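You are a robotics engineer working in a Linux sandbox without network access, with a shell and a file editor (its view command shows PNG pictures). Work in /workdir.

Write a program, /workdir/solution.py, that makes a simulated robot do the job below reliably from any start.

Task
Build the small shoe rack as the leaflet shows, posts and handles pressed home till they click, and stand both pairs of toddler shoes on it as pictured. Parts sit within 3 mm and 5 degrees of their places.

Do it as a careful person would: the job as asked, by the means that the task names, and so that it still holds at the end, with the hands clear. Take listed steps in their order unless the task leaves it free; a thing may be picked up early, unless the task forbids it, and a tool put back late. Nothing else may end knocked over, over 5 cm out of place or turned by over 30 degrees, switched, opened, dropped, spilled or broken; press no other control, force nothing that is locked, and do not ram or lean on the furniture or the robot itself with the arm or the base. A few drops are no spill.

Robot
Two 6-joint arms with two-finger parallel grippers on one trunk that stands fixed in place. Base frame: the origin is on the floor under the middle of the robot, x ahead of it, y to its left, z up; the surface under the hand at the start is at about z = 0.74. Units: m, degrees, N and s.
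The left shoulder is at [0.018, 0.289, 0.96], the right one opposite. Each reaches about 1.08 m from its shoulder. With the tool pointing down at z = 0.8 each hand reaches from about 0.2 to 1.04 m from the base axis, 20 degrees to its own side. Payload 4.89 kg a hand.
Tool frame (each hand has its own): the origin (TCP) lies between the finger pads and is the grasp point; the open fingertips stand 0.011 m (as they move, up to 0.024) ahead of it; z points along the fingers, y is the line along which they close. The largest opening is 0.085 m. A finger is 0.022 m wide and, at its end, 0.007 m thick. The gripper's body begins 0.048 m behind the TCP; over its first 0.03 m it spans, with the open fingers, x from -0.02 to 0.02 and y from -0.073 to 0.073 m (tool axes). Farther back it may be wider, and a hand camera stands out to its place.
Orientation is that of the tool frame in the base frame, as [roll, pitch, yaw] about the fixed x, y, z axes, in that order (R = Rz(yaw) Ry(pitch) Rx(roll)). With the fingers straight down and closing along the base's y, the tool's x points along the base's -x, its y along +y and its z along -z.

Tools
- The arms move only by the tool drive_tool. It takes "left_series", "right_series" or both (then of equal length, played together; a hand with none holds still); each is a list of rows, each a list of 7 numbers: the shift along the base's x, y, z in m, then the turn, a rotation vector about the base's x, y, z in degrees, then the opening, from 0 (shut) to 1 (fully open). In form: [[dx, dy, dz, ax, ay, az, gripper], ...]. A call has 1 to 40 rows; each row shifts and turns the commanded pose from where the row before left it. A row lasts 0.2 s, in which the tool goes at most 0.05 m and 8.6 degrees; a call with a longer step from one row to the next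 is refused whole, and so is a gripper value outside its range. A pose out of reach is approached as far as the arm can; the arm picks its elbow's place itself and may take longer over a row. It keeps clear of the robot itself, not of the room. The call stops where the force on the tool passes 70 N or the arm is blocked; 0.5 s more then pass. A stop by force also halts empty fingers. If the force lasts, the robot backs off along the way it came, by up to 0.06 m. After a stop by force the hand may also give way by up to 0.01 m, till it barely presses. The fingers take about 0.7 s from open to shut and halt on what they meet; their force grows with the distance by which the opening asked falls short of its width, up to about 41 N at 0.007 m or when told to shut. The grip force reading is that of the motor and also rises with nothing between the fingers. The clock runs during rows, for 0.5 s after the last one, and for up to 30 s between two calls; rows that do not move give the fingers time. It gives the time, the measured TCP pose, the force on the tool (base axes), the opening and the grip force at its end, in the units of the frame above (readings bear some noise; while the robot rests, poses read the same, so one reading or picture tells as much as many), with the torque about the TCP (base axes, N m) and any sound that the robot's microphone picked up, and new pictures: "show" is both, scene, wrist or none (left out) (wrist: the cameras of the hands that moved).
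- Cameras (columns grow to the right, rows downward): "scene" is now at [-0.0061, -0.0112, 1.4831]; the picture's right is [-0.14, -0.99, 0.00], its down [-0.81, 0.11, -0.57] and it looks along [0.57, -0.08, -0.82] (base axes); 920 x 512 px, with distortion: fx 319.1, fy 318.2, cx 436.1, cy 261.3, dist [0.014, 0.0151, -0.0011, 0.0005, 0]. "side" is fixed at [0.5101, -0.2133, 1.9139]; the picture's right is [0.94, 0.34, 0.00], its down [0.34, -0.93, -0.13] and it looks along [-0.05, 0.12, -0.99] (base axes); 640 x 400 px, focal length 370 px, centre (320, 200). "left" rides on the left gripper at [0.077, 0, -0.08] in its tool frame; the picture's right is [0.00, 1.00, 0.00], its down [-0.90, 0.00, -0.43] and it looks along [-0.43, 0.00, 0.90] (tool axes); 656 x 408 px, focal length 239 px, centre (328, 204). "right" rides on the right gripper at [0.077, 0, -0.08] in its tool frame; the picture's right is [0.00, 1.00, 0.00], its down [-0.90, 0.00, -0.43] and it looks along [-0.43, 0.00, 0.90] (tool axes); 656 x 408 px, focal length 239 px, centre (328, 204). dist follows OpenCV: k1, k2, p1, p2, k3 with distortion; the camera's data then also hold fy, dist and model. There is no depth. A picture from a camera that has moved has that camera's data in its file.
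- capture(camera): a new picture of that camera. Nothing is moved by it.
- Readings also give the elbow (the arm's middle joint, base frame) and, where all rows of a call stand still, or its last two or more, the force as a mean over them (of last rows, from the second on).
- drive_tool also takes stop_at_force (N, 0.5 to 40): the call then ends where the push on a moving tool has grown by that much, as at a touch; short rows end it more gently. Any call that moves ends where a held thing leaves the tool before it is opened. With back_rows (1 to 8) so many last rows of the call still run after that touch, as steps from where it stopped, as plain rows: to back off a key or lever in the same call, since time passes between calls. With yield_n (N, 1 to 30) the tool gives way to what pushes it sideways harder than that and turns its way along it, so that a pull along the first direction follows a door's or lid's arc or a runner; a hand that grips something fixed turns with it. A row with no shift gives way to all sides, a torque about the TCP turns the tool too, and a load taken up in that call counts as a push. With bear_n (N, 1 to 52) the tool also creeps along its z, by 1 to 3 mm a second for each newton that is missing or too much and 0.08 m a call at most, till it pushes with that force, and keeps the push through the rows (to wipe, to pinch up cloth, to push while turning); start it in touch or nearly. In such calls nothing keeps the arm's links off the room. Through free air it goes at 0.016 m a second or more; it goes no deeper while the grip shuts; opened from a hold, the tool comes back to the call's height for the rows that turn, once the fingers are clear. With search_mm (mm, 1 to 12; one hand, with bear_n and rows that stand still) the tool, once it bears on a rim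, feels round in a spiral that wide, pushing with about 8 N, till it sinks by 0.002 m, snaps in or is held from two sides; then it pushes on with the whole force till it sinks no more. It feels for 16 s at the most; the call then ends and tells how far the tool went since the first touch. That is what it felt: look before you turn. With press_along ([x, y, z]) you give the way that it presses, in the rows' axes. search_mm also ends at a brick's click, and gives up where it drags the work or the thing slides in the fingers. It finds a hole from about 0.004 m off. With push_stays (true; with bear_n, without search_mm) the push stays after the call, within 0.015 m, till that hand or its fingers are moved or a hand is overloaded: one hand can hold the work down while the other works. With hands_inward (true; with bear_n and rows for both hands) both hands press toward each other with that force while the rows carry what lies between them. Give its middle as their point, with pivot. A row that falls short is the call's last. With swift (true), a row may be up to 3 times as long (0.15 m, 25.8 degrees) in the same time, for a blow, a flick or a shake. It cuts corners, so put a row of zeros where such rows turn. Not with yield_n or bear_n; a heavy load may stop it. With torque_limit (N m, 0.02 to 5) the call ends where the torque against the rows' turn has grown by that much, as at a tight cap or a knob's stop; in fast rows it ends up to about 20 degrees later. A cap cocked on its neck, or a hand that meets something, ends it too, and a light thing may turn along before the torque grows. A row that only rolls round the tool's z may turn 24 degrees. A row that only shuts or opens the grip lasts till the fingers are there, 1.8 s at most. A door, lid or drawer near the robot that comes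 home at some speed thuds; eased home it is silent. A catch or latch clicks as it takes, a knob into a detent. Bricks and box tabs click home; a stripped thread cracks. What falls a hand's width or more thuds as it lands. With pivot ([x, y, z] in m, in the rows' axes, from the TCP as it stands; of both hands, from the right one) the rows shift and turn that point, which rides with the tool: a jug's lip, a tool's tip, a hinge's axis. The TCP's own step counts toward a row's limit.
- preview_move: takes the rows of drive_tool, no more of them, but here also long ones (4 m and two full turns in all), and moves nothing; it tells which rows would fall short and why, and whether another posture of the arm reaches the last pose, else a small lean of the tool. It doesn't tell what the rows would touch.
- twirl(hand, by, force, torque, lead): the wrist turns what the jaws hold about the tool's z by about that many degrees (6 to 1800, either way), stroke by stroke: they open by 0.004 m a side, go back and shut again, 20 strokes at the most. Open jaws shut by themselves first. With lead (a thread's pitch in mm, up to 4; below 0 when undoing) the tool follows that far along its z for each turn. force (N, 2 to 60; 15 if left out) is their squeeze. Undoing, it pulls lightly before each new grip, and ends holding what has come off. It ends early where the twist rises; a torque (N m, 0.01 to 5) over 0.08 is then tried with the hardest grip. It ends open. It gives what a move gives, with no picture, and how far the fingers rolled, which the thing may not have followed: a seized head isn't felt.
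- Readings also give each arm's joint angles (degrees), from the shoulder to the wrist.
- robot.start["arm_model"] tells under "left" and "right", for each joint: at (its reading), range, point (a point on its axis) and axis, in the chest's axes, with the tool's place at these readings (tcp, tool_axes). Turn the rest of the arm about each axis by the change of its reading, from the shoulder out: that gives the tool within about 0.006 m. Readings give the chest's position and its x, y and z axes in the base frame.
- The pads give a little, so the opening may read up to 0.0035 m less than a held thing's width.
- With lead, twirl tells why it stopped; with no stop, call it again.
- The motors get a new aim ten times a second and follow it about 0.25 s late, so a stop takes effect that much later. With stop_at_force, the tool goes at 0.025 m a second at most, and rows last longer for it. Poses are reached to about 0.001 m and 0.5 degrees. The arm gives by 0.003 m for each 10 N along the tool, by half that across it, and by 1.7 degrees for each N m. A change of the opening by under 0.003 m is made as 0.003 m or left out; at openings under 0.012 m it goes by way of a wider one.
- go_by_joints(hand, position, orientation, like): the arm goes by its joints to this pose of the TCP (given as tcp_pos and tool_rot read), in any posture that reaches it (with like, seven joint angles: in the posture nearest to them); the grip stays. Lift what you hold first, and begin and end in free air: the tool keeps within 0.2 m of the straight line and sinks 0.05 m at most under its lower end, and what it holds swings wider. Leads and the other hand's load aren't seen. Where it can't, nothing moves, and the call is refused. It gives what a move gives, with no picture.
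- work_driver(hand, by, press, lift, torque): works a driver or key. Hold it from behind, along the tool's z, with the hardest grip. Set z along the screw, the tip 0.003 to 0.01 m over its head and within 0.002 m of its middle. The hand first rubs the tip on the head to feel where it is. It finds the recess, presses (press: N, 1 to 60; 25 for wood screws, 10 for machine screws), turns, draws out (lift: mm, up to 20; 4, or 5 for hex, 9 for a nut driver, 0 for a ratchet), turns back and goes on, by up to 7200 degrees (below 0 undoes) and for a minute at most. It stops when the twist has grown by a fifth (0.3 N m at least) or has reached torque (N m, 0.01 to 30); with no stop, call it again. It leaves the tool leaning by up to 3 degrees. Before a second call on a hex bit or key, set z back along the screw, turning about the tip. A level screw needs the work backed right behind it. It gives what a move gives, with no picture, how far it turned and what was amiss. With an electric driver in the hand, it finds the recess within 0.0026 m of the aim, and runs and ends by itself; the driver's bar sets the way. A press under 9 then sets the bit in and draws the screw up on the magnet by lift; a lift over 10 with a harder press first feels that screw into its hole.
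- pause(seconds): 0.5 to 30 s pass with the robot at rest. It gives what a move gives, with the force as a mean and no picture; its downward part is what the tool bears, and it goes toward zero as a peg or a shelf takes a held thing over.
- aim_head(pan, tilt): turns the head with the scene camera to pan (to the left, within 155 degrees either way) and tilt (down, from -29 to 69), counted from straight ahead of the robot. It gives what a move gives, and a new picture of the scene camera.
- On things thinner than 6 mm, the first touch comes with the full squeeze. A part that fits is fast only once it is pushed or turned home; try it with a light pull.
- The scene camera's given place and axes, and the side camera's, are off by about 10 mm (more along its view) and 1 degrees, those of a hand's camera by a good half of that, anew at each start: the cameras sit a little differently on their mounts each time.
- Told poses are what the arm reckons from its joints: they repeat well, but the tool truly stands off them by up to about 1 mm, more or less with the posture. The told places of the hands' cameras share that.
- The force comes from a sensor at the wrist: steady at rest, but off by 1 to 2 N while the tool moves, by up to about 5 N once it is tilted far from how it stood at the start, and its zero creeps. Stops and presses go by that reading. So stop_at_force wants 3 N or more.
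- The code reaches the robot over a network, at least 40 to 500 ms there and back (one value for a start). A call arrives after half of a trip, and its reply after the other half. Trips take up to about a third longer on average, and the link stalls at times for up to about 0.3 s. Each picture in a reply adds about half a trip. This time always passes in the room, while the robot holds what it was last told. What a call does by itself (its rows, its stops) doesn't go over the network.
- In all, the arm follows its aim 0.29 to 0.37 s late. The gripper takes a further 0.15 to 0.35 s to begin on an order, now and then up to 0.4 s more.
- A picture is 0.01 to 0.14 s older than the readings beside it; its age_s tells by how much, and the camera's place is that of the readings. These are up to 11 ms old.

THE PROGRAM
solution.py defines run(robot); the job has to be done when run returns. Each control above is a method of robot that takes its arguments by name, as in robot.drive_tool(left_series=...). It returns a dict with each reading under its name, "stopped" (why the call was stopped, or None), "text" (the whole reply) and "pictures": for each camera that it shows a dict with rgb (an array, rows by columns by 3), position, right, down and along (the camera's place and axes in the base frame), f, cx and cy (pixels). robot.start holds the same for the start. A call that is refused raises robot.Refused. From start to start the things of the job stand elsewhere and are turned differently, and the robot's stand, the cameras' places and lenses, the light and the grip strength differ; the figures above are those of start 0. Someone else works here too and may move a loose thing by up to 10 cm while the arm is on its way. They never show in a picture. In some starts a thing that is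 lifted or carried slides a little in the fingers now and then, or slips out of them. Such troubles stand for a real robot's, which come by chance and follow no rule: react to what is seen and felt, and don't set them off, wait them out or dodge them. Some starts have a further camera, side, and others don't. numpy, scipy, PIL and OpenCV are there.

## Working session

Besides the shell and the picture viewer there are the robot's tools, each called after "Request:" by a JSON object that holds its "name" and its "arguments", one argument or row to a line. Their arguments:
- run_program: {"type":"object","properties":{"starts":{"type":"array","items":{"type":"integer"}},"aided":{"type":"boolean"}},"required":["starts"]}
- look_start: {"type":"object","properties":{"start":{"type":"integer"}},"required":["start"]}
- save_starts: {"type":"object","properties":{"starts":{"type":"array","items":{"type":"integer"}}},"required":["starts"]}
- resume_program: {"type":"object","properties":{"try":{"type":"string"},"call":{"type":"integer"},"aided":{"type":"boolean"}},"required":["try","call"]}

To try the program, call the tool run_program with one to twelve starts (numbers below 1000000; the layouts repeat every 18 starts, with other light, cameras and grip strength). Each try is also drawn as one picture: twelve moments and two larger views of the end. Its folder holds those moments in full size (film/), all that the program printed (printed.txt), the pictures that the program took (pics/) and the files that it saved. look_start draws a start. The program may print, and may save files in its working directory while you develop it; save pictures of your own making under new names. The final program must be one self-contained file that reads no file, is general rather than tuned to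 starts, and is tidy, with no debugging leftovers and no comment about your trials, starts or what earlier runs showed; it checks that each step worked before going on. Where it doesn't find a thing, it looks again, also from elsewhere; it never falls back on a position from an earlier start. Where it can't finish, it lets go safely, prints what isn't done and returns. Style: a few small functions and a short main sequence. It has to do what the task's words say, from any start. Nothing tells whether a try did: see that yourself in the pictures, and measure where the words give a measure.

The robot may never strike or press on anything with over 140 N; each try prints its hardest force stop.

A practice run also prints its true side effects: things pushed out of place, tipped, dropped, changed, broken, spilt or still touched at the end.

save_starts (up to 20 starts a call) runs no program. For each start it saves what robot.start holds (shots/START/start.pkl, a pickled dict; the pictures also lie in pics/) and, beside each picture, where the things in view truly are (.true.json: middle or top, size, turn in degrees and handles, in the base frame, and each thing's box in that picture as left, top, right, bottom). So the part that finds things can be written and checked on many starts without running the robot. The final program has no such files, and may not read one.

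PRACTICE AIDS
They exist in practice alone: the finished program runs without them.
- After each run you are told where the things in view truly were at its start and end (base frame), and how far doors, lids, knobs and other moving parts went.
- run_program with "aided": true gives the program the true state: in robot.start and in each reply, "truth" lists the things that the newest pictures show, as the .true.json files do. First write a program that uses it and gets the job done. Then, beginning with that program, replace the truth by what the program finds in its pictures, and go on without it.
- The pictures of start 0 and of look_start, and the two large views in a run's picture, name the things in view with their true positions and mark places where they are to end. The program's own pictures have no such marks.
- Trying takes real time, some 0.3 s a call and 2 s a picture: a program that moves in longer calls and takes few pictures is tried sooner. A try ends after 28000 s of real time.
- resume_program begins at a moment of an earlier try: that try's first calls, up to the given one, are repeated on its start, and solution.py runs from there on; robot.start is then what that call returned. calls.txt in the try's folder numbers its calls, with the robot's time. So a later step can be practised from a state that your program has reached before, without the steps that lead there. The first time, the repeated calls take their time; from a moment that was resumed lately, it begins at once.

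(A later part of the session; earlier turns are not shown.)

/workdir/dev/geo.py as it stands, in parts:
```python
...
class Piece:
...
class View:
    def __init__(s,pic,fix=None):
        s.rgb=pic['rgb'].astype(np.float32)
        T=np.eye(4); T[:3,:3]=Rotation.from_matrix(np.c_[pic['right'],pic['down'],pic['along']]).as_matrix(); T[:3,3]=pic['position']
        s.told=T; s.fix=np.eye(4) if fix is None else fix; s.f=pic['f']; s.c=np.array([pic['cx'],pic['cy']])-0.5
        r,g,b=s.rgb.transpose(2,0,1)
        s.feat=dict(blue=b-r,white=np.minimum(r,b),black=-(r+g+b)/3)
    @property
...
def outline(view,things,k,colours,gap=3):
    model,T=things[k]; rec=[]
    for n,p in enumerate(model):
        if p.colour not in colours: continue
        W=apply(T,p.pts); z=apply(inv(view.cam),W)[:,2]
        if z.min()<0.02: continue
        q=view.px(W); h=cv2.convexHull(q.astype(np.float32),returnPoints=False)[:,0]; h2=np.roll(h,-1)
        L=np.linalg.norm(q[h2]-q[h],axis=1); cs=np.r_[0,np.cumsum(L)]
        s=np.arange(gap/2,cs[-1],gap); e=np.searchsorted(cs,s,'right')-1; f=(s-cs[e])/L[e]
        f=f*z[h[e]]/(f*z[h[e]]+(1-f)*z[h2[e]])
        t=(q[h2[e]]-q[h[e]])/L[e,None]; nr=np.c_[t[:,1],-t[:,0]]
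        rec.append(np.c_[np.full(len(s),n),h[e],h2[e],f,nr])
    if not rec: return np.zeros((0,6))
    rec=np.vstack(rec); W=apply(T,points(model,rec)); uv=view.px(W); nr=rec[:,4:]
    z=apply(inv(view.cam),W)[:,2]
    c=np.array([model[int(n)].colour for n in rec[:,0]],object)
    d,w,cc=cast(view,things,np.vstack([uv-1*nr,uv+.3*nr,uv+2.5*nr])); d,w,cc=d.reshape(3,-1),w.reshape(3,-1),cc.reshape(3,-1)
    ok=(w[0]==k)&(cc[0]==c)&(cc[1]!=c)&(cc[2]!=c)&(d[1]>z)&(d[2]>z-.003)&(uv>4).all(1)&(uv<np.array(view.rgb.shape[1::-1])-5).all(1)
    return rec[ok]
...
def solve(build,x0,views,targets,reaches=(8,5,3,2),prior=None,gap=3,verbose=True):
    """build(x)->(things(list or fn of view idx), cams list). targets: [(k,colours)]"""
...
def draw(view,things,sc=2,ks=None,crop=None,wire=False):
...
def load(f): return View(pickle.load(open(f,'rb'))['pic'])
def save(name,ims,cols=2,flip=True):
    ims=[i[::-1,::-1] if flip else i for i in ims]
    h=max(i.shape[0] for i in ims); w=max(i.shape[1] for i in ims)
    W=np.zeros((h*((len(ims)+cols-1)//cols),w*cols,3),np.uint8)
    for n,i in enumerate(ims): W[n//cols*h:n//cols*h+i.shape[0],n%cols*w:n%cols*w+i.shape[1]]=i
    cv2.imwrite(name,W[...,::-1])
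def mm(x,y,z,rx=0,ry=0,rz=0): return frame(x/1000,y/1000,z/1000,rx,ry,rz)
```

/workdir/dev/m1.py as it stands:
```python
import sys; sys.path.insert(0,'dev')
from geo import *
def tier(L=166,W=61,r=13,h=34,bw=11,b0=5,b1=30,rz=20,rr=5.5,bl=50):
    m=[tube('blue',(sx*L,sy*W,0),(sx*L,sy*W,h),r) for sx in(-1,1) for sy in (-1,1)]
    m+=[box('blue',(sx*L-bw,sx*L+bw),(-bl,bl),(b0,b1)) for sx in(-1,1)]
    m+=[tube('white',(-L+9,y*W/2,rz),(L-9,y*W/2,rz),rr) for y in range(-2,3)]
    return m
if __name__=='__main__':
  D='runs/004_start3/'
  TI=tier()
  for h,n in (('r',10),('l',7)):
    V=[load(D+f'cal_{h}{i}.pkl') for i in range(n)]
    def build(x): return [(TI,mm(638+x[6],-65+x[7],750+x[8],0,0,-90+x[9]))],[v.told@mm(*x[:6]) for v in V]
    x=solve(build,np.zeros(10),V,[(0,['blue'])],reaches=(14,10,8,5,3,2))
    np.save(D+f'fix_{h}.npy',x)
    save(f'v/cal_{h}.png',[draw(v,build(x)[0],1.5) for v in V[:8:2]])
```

View /workdir/v/a.png

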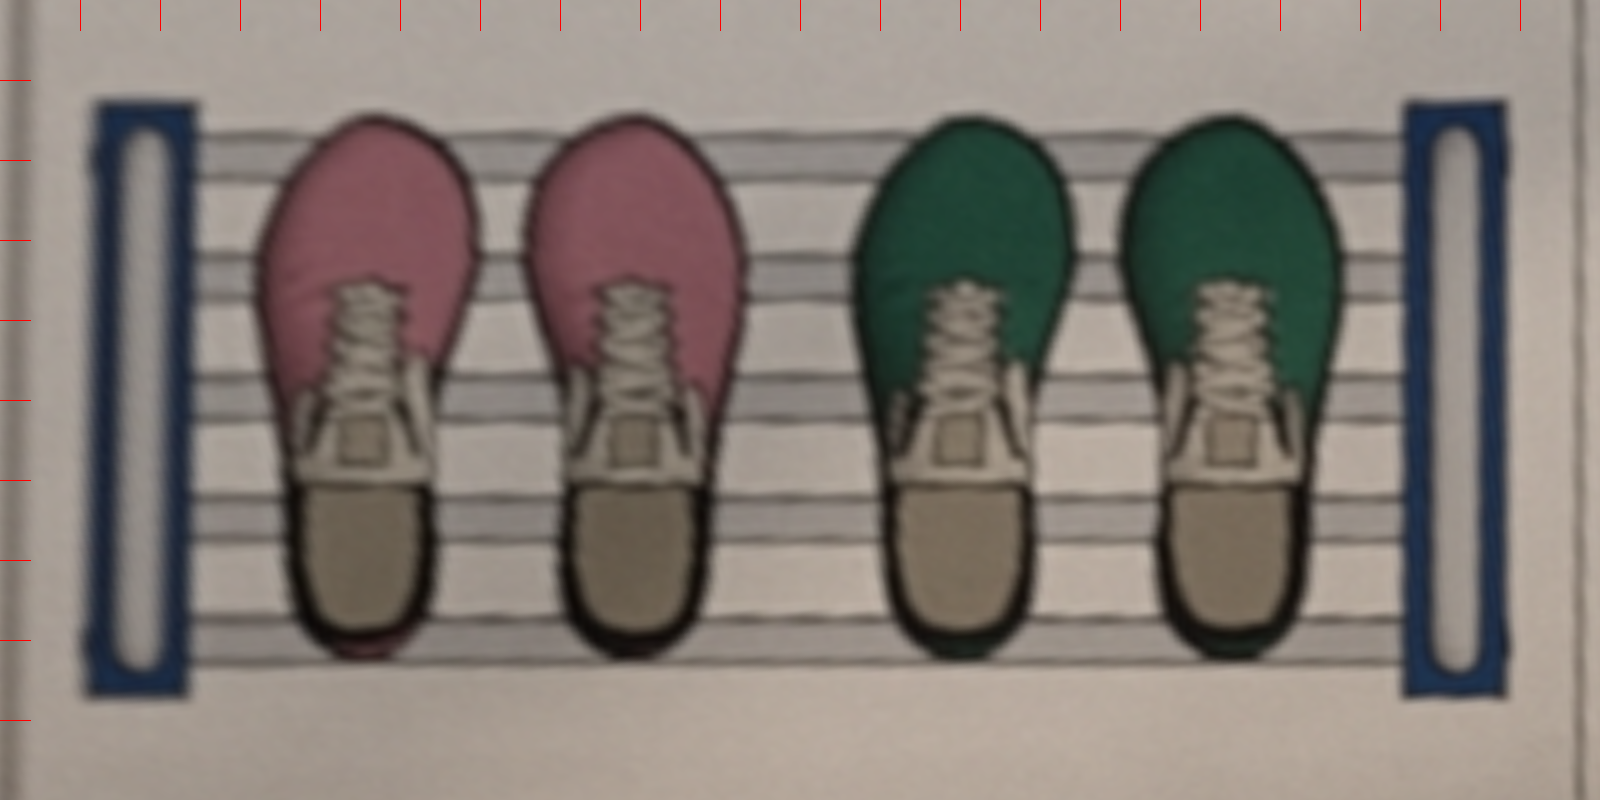

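```bash
cd /workdir; sed -i "s/s.feat=dict(blue=b-r,white=np.minimum(r,b),black=-(r+g+b)\/3)/s.feat=dict(blue=b-r,white=np.minimum(r,g),black=-(r+g+b)\/3,pink=(r+b)\/2-g,teal=g-r)/; s/(cc\[1\]!=c)&(cc\[2\]!=c)/(cc[1]!=c)\&(cc[2]!=c)\&(cc[2]!='any')/" dev/geo.py
sed -i 's/def tier(L=166,W=61,r=13,h=34,bw=11,b0=5,b1=30,rz=20,rr=5.5,bl=50)/def tier(L=165,W=60,r=13.5,h=34,bw=12.8,b0=9.3,b1=26.8,rz=18.5,rr=5.5,bl=46.4)/' dev/m1.py
cat > dev/m6.py <<'EOF'
import sys; sys.path.insert(0,'dev')
from geo import *
from m1 import tier
D='runs/005_start10/'
# x, sole bottom, sole top, sole left, right, mid left, right, top dx, top z, top left, right
S0=np.array([
[-67.5,0,11,4,-3,4,-3,5,49,4,-3],
[-62,0,11,14,-13,14,-13,4,49,12,-11],
[-50,0,11,18,-17,18,-17,0,44,16,-15],
[-24,0,10,20,-17,19,-17,0,40,17,-15],
[-4,0,9,22,-17,20,-16,0,42,12,-12],
[12,0,9,26,-23,22,-20,0,39,10,-10],
[28,0,9,28,-28,23,-23,0,32,8,-8],
[44,1,10,24,-27.5,20,-23,0,28,8,-9],
[58,3,12,16,-22,13,-18,-1,26,4,-8],
[67.5,5,13,2,-8,2,-7,-7,22,1,-6]],float)
def shoe(S,colour,side=1):
    sole,up,top=[],[],[]
    for x,z0,z1,l,r,ml,mr,dx,z,tl,tr in S:
        i=1.0; xi=x*(1-i/67)
        sole.append([(x,y*side,h) for y in(l,r) for h in(z0,z1)])
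        up.append([(xi,(l-i)*side,z1),(xi,(r+i)*side,z1),(xi+dx*.3,ml*side,z1+(z-z1)*.55),(xi+dx*.3,mr*side,z1+(z-z1)*.55),(xi+dx,tl*side,z),(xi+dx,tr*side,z)])
        top.append([(xi+dx,y*side,z+h) for y in(tl,tr) for h in(0,5)])
    m=[Piece('white',a+b) for a,b in zip(sole,sole[1:])]+[Piece(colour,a+b) for a,b in zip(up,up[1:])]
    m+=[Piece('white',a+b) for a,b in zip(top[:3],top[1:4])]
    m+=[Piece('any',[(x,y*s,z) for x,y,z in((-22,17,66),(-24,19,38),(8,18,28),(30,9,32),(28,8,35),(0,10,53)) for s in(-1,1)])]
    return m
if __name__=='__main__':
    V=[load(D+f'cal_l{i}.pkl') for i in range(3)]; TI=tier()
    def build(x): return [(TI,mm(638+x[6],-15+x[7],750+x[8],0,0,-90+x[9]))],[v.told@mm(*x[:6]) for v in V]
    x=solve(build,np.zeros(10),V,[(0,['blue','white'])],reaches=(14,10,8,5,3,2),prior=lambda x:x[8:9]*np.ones(400))
    fl=mm(*x[:6]); np.save(D+'fix_l.npy',x)
    V=[load(D+f'shoe{k}_{i}.pkl') for k in(0,1) for i in range(10)]
    for v in V: v.fix=fl
    P=[('pink',1,638,260,4),('teal',-1,463,261,7),('teal',1,641,393,-5),('pink',-1,413,421,-37)]
    def build(x):
        S=x[:S0.size].reshape(S0.shape); d=x[S0.size:].reshape(4,3)
        return [(shoe(S,c,s),mm(a+e[0],b+e[1],750,0,0,y+e[2])) for (c,s,a,b,y),e in zip(P,d)],[v.told@fl for v in V]
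    x0=np.r_[S0.ravel(),np.zeros(12)]
    w=np.r_[np.tile([3,1,.5,.5,.5,.5,.5,.5,.5,.5,.5],len(S0)),np.full(12,3)]
    x=solve(build,x0,V,[(k,['white',P[k][0]]) for k in range(4)],reaches=(6,4,3,3),gap=4,prior=lambda x:np.tile((x-x0)*w*.1,16),verbose=False)
    print(x[:S0.size].reshape(S0.shape).round(1)); print(x[S0.size:].reshape(4,3)); np.save('dev/shoe.npy',x[:S0.size].reshape(S0.shape))
    th=build(x)[0]
    save('v/a.png',[draw(V[i],th,2.5)[0:620,400:1400] for i in (1,4,5,8,10,16)],cols=2)
EOF
time python3 dev/m6.py
```

```text
reach 14 n 3551 med 0.082 [-1.6  -4.43  4.84 -0.13 -0.03 -0.3  -0.21  0.35  0.    0.16]
reach 10 n 3609 med 0.074 [-1.74 -4.49  4.83 -0.14  0.06 -0.55 -0.22  0.29  0.    0.43]
reach 8 n 3603 med 0.075 [-1.63 -4.53  4.8  -0.15  0.02 -0.45 -0.22  0.34  0.    0.32]
reach 5 n 3603 med 0.073 [-1.52 -4.57  4.79 -0.16 -0.02 -0.38 -0.21  0.34  0.    0.24]
reach 3 n 3604 med 0.074 [-1.44 -4.58  4.78 -0.16 -0.05 -0.34 -0.21  0.33  0.    0.19]
reach 2 n 3603 med 0.074 [-1.42 -4.6   4.78 -0.17 -0.06 -0.33 -0.21  0.32  0.    0.18]
[[-67.1   4.8  16.8   4.4  -4.2   5.5  -6.2   4.8  52.2   4.6  -3.9]
 [-61.6   3.7  16.1  13.8 -13.   13.7 -12.7   2.   48.8  12.5 -11.5]
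 [-50.4   2.   14.9  19.  -18.4  18.1 -16.9   2.2  40.7  17.3 -16.2]
 [-23.8   3.3  16.5  20.8 -17.4  19.  -18.2  -0.7  39.6  17.4 -16.8]
 [ -5.4   3.9  15.2  23.2 -17.3  20.4 -15.7   3.9  50.1  12.8 -10.8]
 [ 12.6   2.8  13.1  27.1 -22.5  22.7 -18.7   2.3  45.5  10.4  -9. ]
 [ 29.2   2.6  14.5  28.9 -27.6  22.8 -21.6   1.5  36.    9.5 -10.7]
 [ 43.7   3.8  14.5  25.6 -27.2  19.9 -21.8   5.6  32.1   9.3  -8. ]
 [ 56.6   5.8  17.1  18.  -22.   12.8 -15.8   5.   29.7   3.   -4.7]
 [ 66.7   7.2  19.    5.9  -8.1   2.   -8.9  -8.   24.6   1.   -6. ]]
[[-0.7626 -0.0975  0.0148]
 [-0.0188 -0.588   0.3218]
 [-1.3202 -0.7824 -0.7247]
 [-0.0408 -1.3173  0.8615]]
real	0m27.320s
user	0m35.442s
sys	0m0.294s
```

View /workdir/v/a.png

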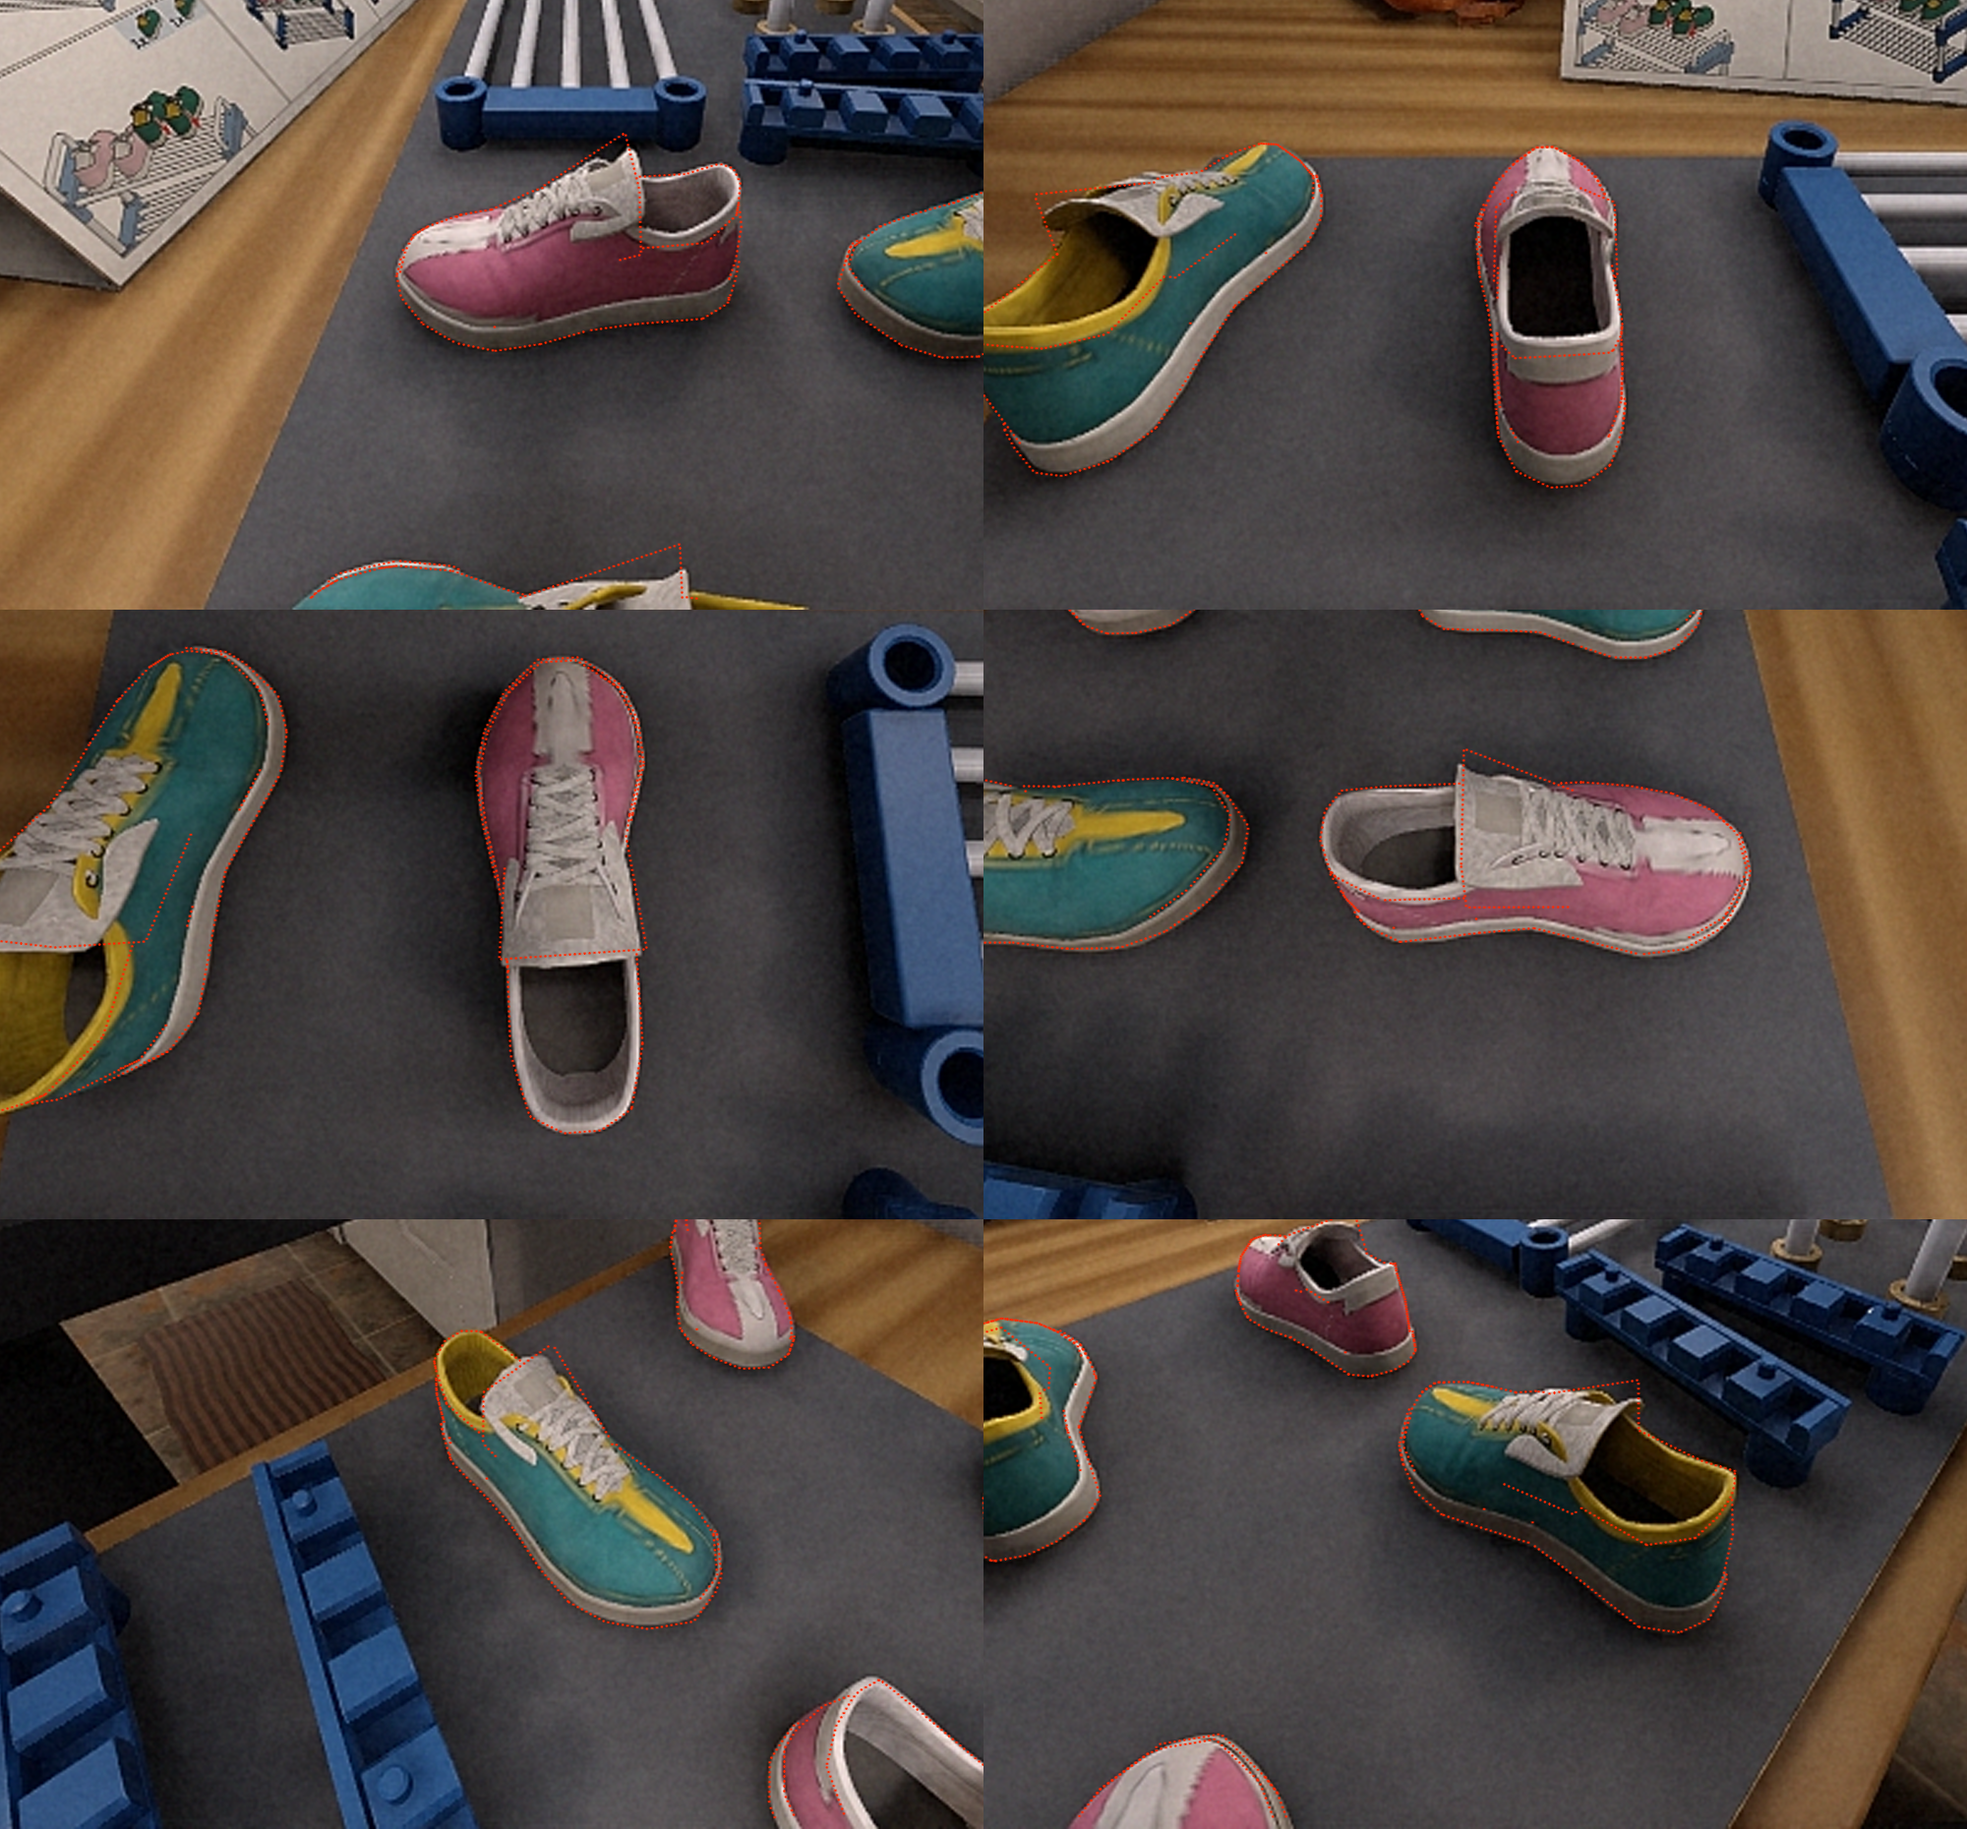

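```bash
cd /workdir; ls; ls dev runs shots | head -100; cat dev/base.py; cat dev/e3.py
```

```text
dev
pics
runs
shots
solution.py
start0
v
dev:
base.py
e1.py
e2.py
e3.py
geo.py
m1.py
m2.py
m3.py
m4.py
m5.py
m6.py
mont.py
shoe.npy

runs:
002_start1
003_start0
004_start3
005_start10
005_start2

shots:
0
1
10
11
12
13
14
15
16
17
2
3
4
5
6
7
8
9
import numpy as np, cv2, pickle, json
from scipy.spatial.transform import Rotation as Rot
np.set_printoptions(precision=4, suppress=True, linewidth=200)
def R_of(rpy): return Rot.from_euler('xyz', rpy, degrees=True).as_matrix()
def rz(a): return Rot.from_euler('z', a, degrees=True).as_matrix()
def ry(a): return Rot.from_euler('y', a, degrees=True).as_matrix()
def rx(a): return Rot.from_euler('x', a, degrees=True).as_matrix()
DOWN = np.diag([-1., 1, -1])
class Bot:
    def __init__(s, robot):
        s.r = robot; s.last = robot.start; s.g = {h: min(1, robot.start[h+'_width']/0.085) for h in ('left','right')}; s.n=0
    def pos(s, h): return np.array(s.last[h+'_tcp_pos'], float)
    def rot(s, h): return R_of(s.last[h+'_tool_rot'])
    def drive(s, h, rows, **kw):
        s.last = s.r.drive_tool(**{h+'_series': [[float(v) for v in r] for r in rows]}, **kw)
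        s.g[h] = rows[-1][6]
        return s.last
    def go(s, h, p=None, R=None, g=None, step=0.04, turn=8.0, hold=0, **kw):
        p0, R0 = s.pos(h), s.rot(h)
        d = np.zeros(3) if p is None else np.array(p)-p0
        w = np.zeros(3) if R is None else Rot.from_matrix(R@R0.T).as_rotvec(degrees=True)
        n = max(1, int(np.ceil(max(np.linalg.norm(d)/step, np.linalg.norm(w)/turn))))
        g = s.g[h] if g is None else g
        rows = [[*(d/n), *(w/n), g]]*n + [[0]*6+[g]]*hold
        for i in range(0, len(rows), 40):
            r = s.drive(h, rows[i:i+40], **kw)
            if r['stopped']: print('STOPPED', r['stopped']); break
        return r
    def shot(s, cam, name):
        r = s.r.capture(camera=cam)
        pic = r['pictures'][cam]
        pickle.dump(dict(pic=pic, truth=r.get('truth'), state={k:v for k,v in s.last.items() if k not in('pictures',)}), open(name+'.pkl','wb'))
        return pic
def cam_pose(target, dist, az, tilt, off=14):
    R = rz(az) @ ry(-(tilt + off - 25.5)) @ DOWN
    d = rz(az) @ np.array([np.sin(np.radians(tilt)), 0, -np.cos(np.radians(tilt))])
    c = np.array(target) - dist*d
    return c - R@np.array([0.077,0,-0.08]), R
def run(robot):
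    b = Bot(robot)
    def pr(h,tag): 
        r=b.last; extra=[l for l in r['text'].split('\n') if not l.startswith(('left','right','chest','head','time_s'))]
        print(tag, r[h+'_tcp_pos'], r[h+'_tool_rot'], r[h+'_ft_force'], r[h+'_moment'], r[h+'_width'], r[h+'_finger_force'], r['time_s'], r['stopped'], extra)
    def view(h,name,*a,**kw):
        p,R=cam_pose(*a,**kw)
        b.go(h,p,R,hold=2); b.shot(h,name)
    truth=robot.start['truth']
    T=np.array([t for t in truth if t['name']=='bottom tier'][0]['centre'])
    b.go('right',[0.5,-0.45,1.1],DOWN)
    if T[1]>-0.03:
        for i,(az,tilt,d) in enumerate([(0,15,0.25),(60,10,0.28),(-70,10,0.28)]):
            view('left',f'cal_l{i}',T,d,az,tilt)
        b.go('left',[0.55,0.3,1.0],rz(-70)@DOWN)
        for k,c in enumerate([(0.638,0.26,0.775),(0.463,0.261,0.775)]):
            seq=[(-130,35,.24),(-90,45,.24),(-90,20,.2),(-45,40,.22),(0,45,.22),(0,0,.19),(45,40,.22),(90,40,.26),(90,20,.2),(140,35,.24)]
            for i,(az,tilt,d) in enumerate(seq[::1-2*k]):
                view('left',f'shoe{k}_{i}',c,d,az,tilt)
        b.go('left',[0.5,0.4,1.05],rz(-60)@DOWN)
        b.go('left',[0.5,0.4,1.05],DOWN)
        b.go('right',[0.6,-0.15,1.0],DOWN)
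        b.go('right',[0.72,-0.15,0.92],ry(-50)@DOWN)
        for i,(p,pitch) in enumerate([([0.78,-0.17,0.86],-45),([0.795,-0.17,0.865],-48)]):
            r = b.go('right', p, ry(pitch)@DOWN, stop_at_force=4); pr('right','leaf')
            b.shot('right', f'leaf{i}')
        b.go('right',[0.72,-0.15,0.92],ry(-50)@DOWN)
        return
    b.go('left',[0.45,0.42,1.1],DOWN)
    posts=[t['centre'] for t in truth if t['name']=='rack post']
    socks=[(60,165),(60,-165),(-60,165),(-60,-165)]
    h='right'
    for n,(p,s) in enumerate(zip(sorted(posts,reverse=True),socks)):
        b.go(h,[p[0],p[1],0.93],DOWN,g=0.5)
        b.go(h,[p[0],p[1],0.863],DOWN,hold=1); pr(h,'at post')
        b.go(h,g=0); pr(h,'grip')
        b.go(h,[p[0],p[1],1.0],DOWN,step=0.03); pr(h,'lift')
        x,y=T[0]+s[0]/1000,T[1]+s[1]/1000
        b.go(h,[x,y,1.0],DOWN,step=0.03)
        b.go(h,[x,y,0.863+0.04],DOWN,hold=2); pr(h,'above')
        b.shot(h,f'post{n}')
        b.go(h,[x,y,0.85],DOWN,step=0.005,stop_at_force=5); pr(h,'touch')
        if n<2:
            for k in range(6):
                b.drive(h,[[0,0,-0.002,0,0,0,0]]); pr(h,'  push')
                if b.last[h+'_ft_force'][2]>32: break
        else:
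            b.drive(h,[[0,0,0,0,0,0,0]]*8,bear_n=30); pr(h,'  bear')
        b.go(h,g=0.5); pr(h,'open')
        b.go(h,[x,y,0.96],DOWN); pr(h,'up')
        r=robot.capture(camera='scene'); print([t for t in r['truth'] if t['name'] in('rack post','bottom tier')])
```

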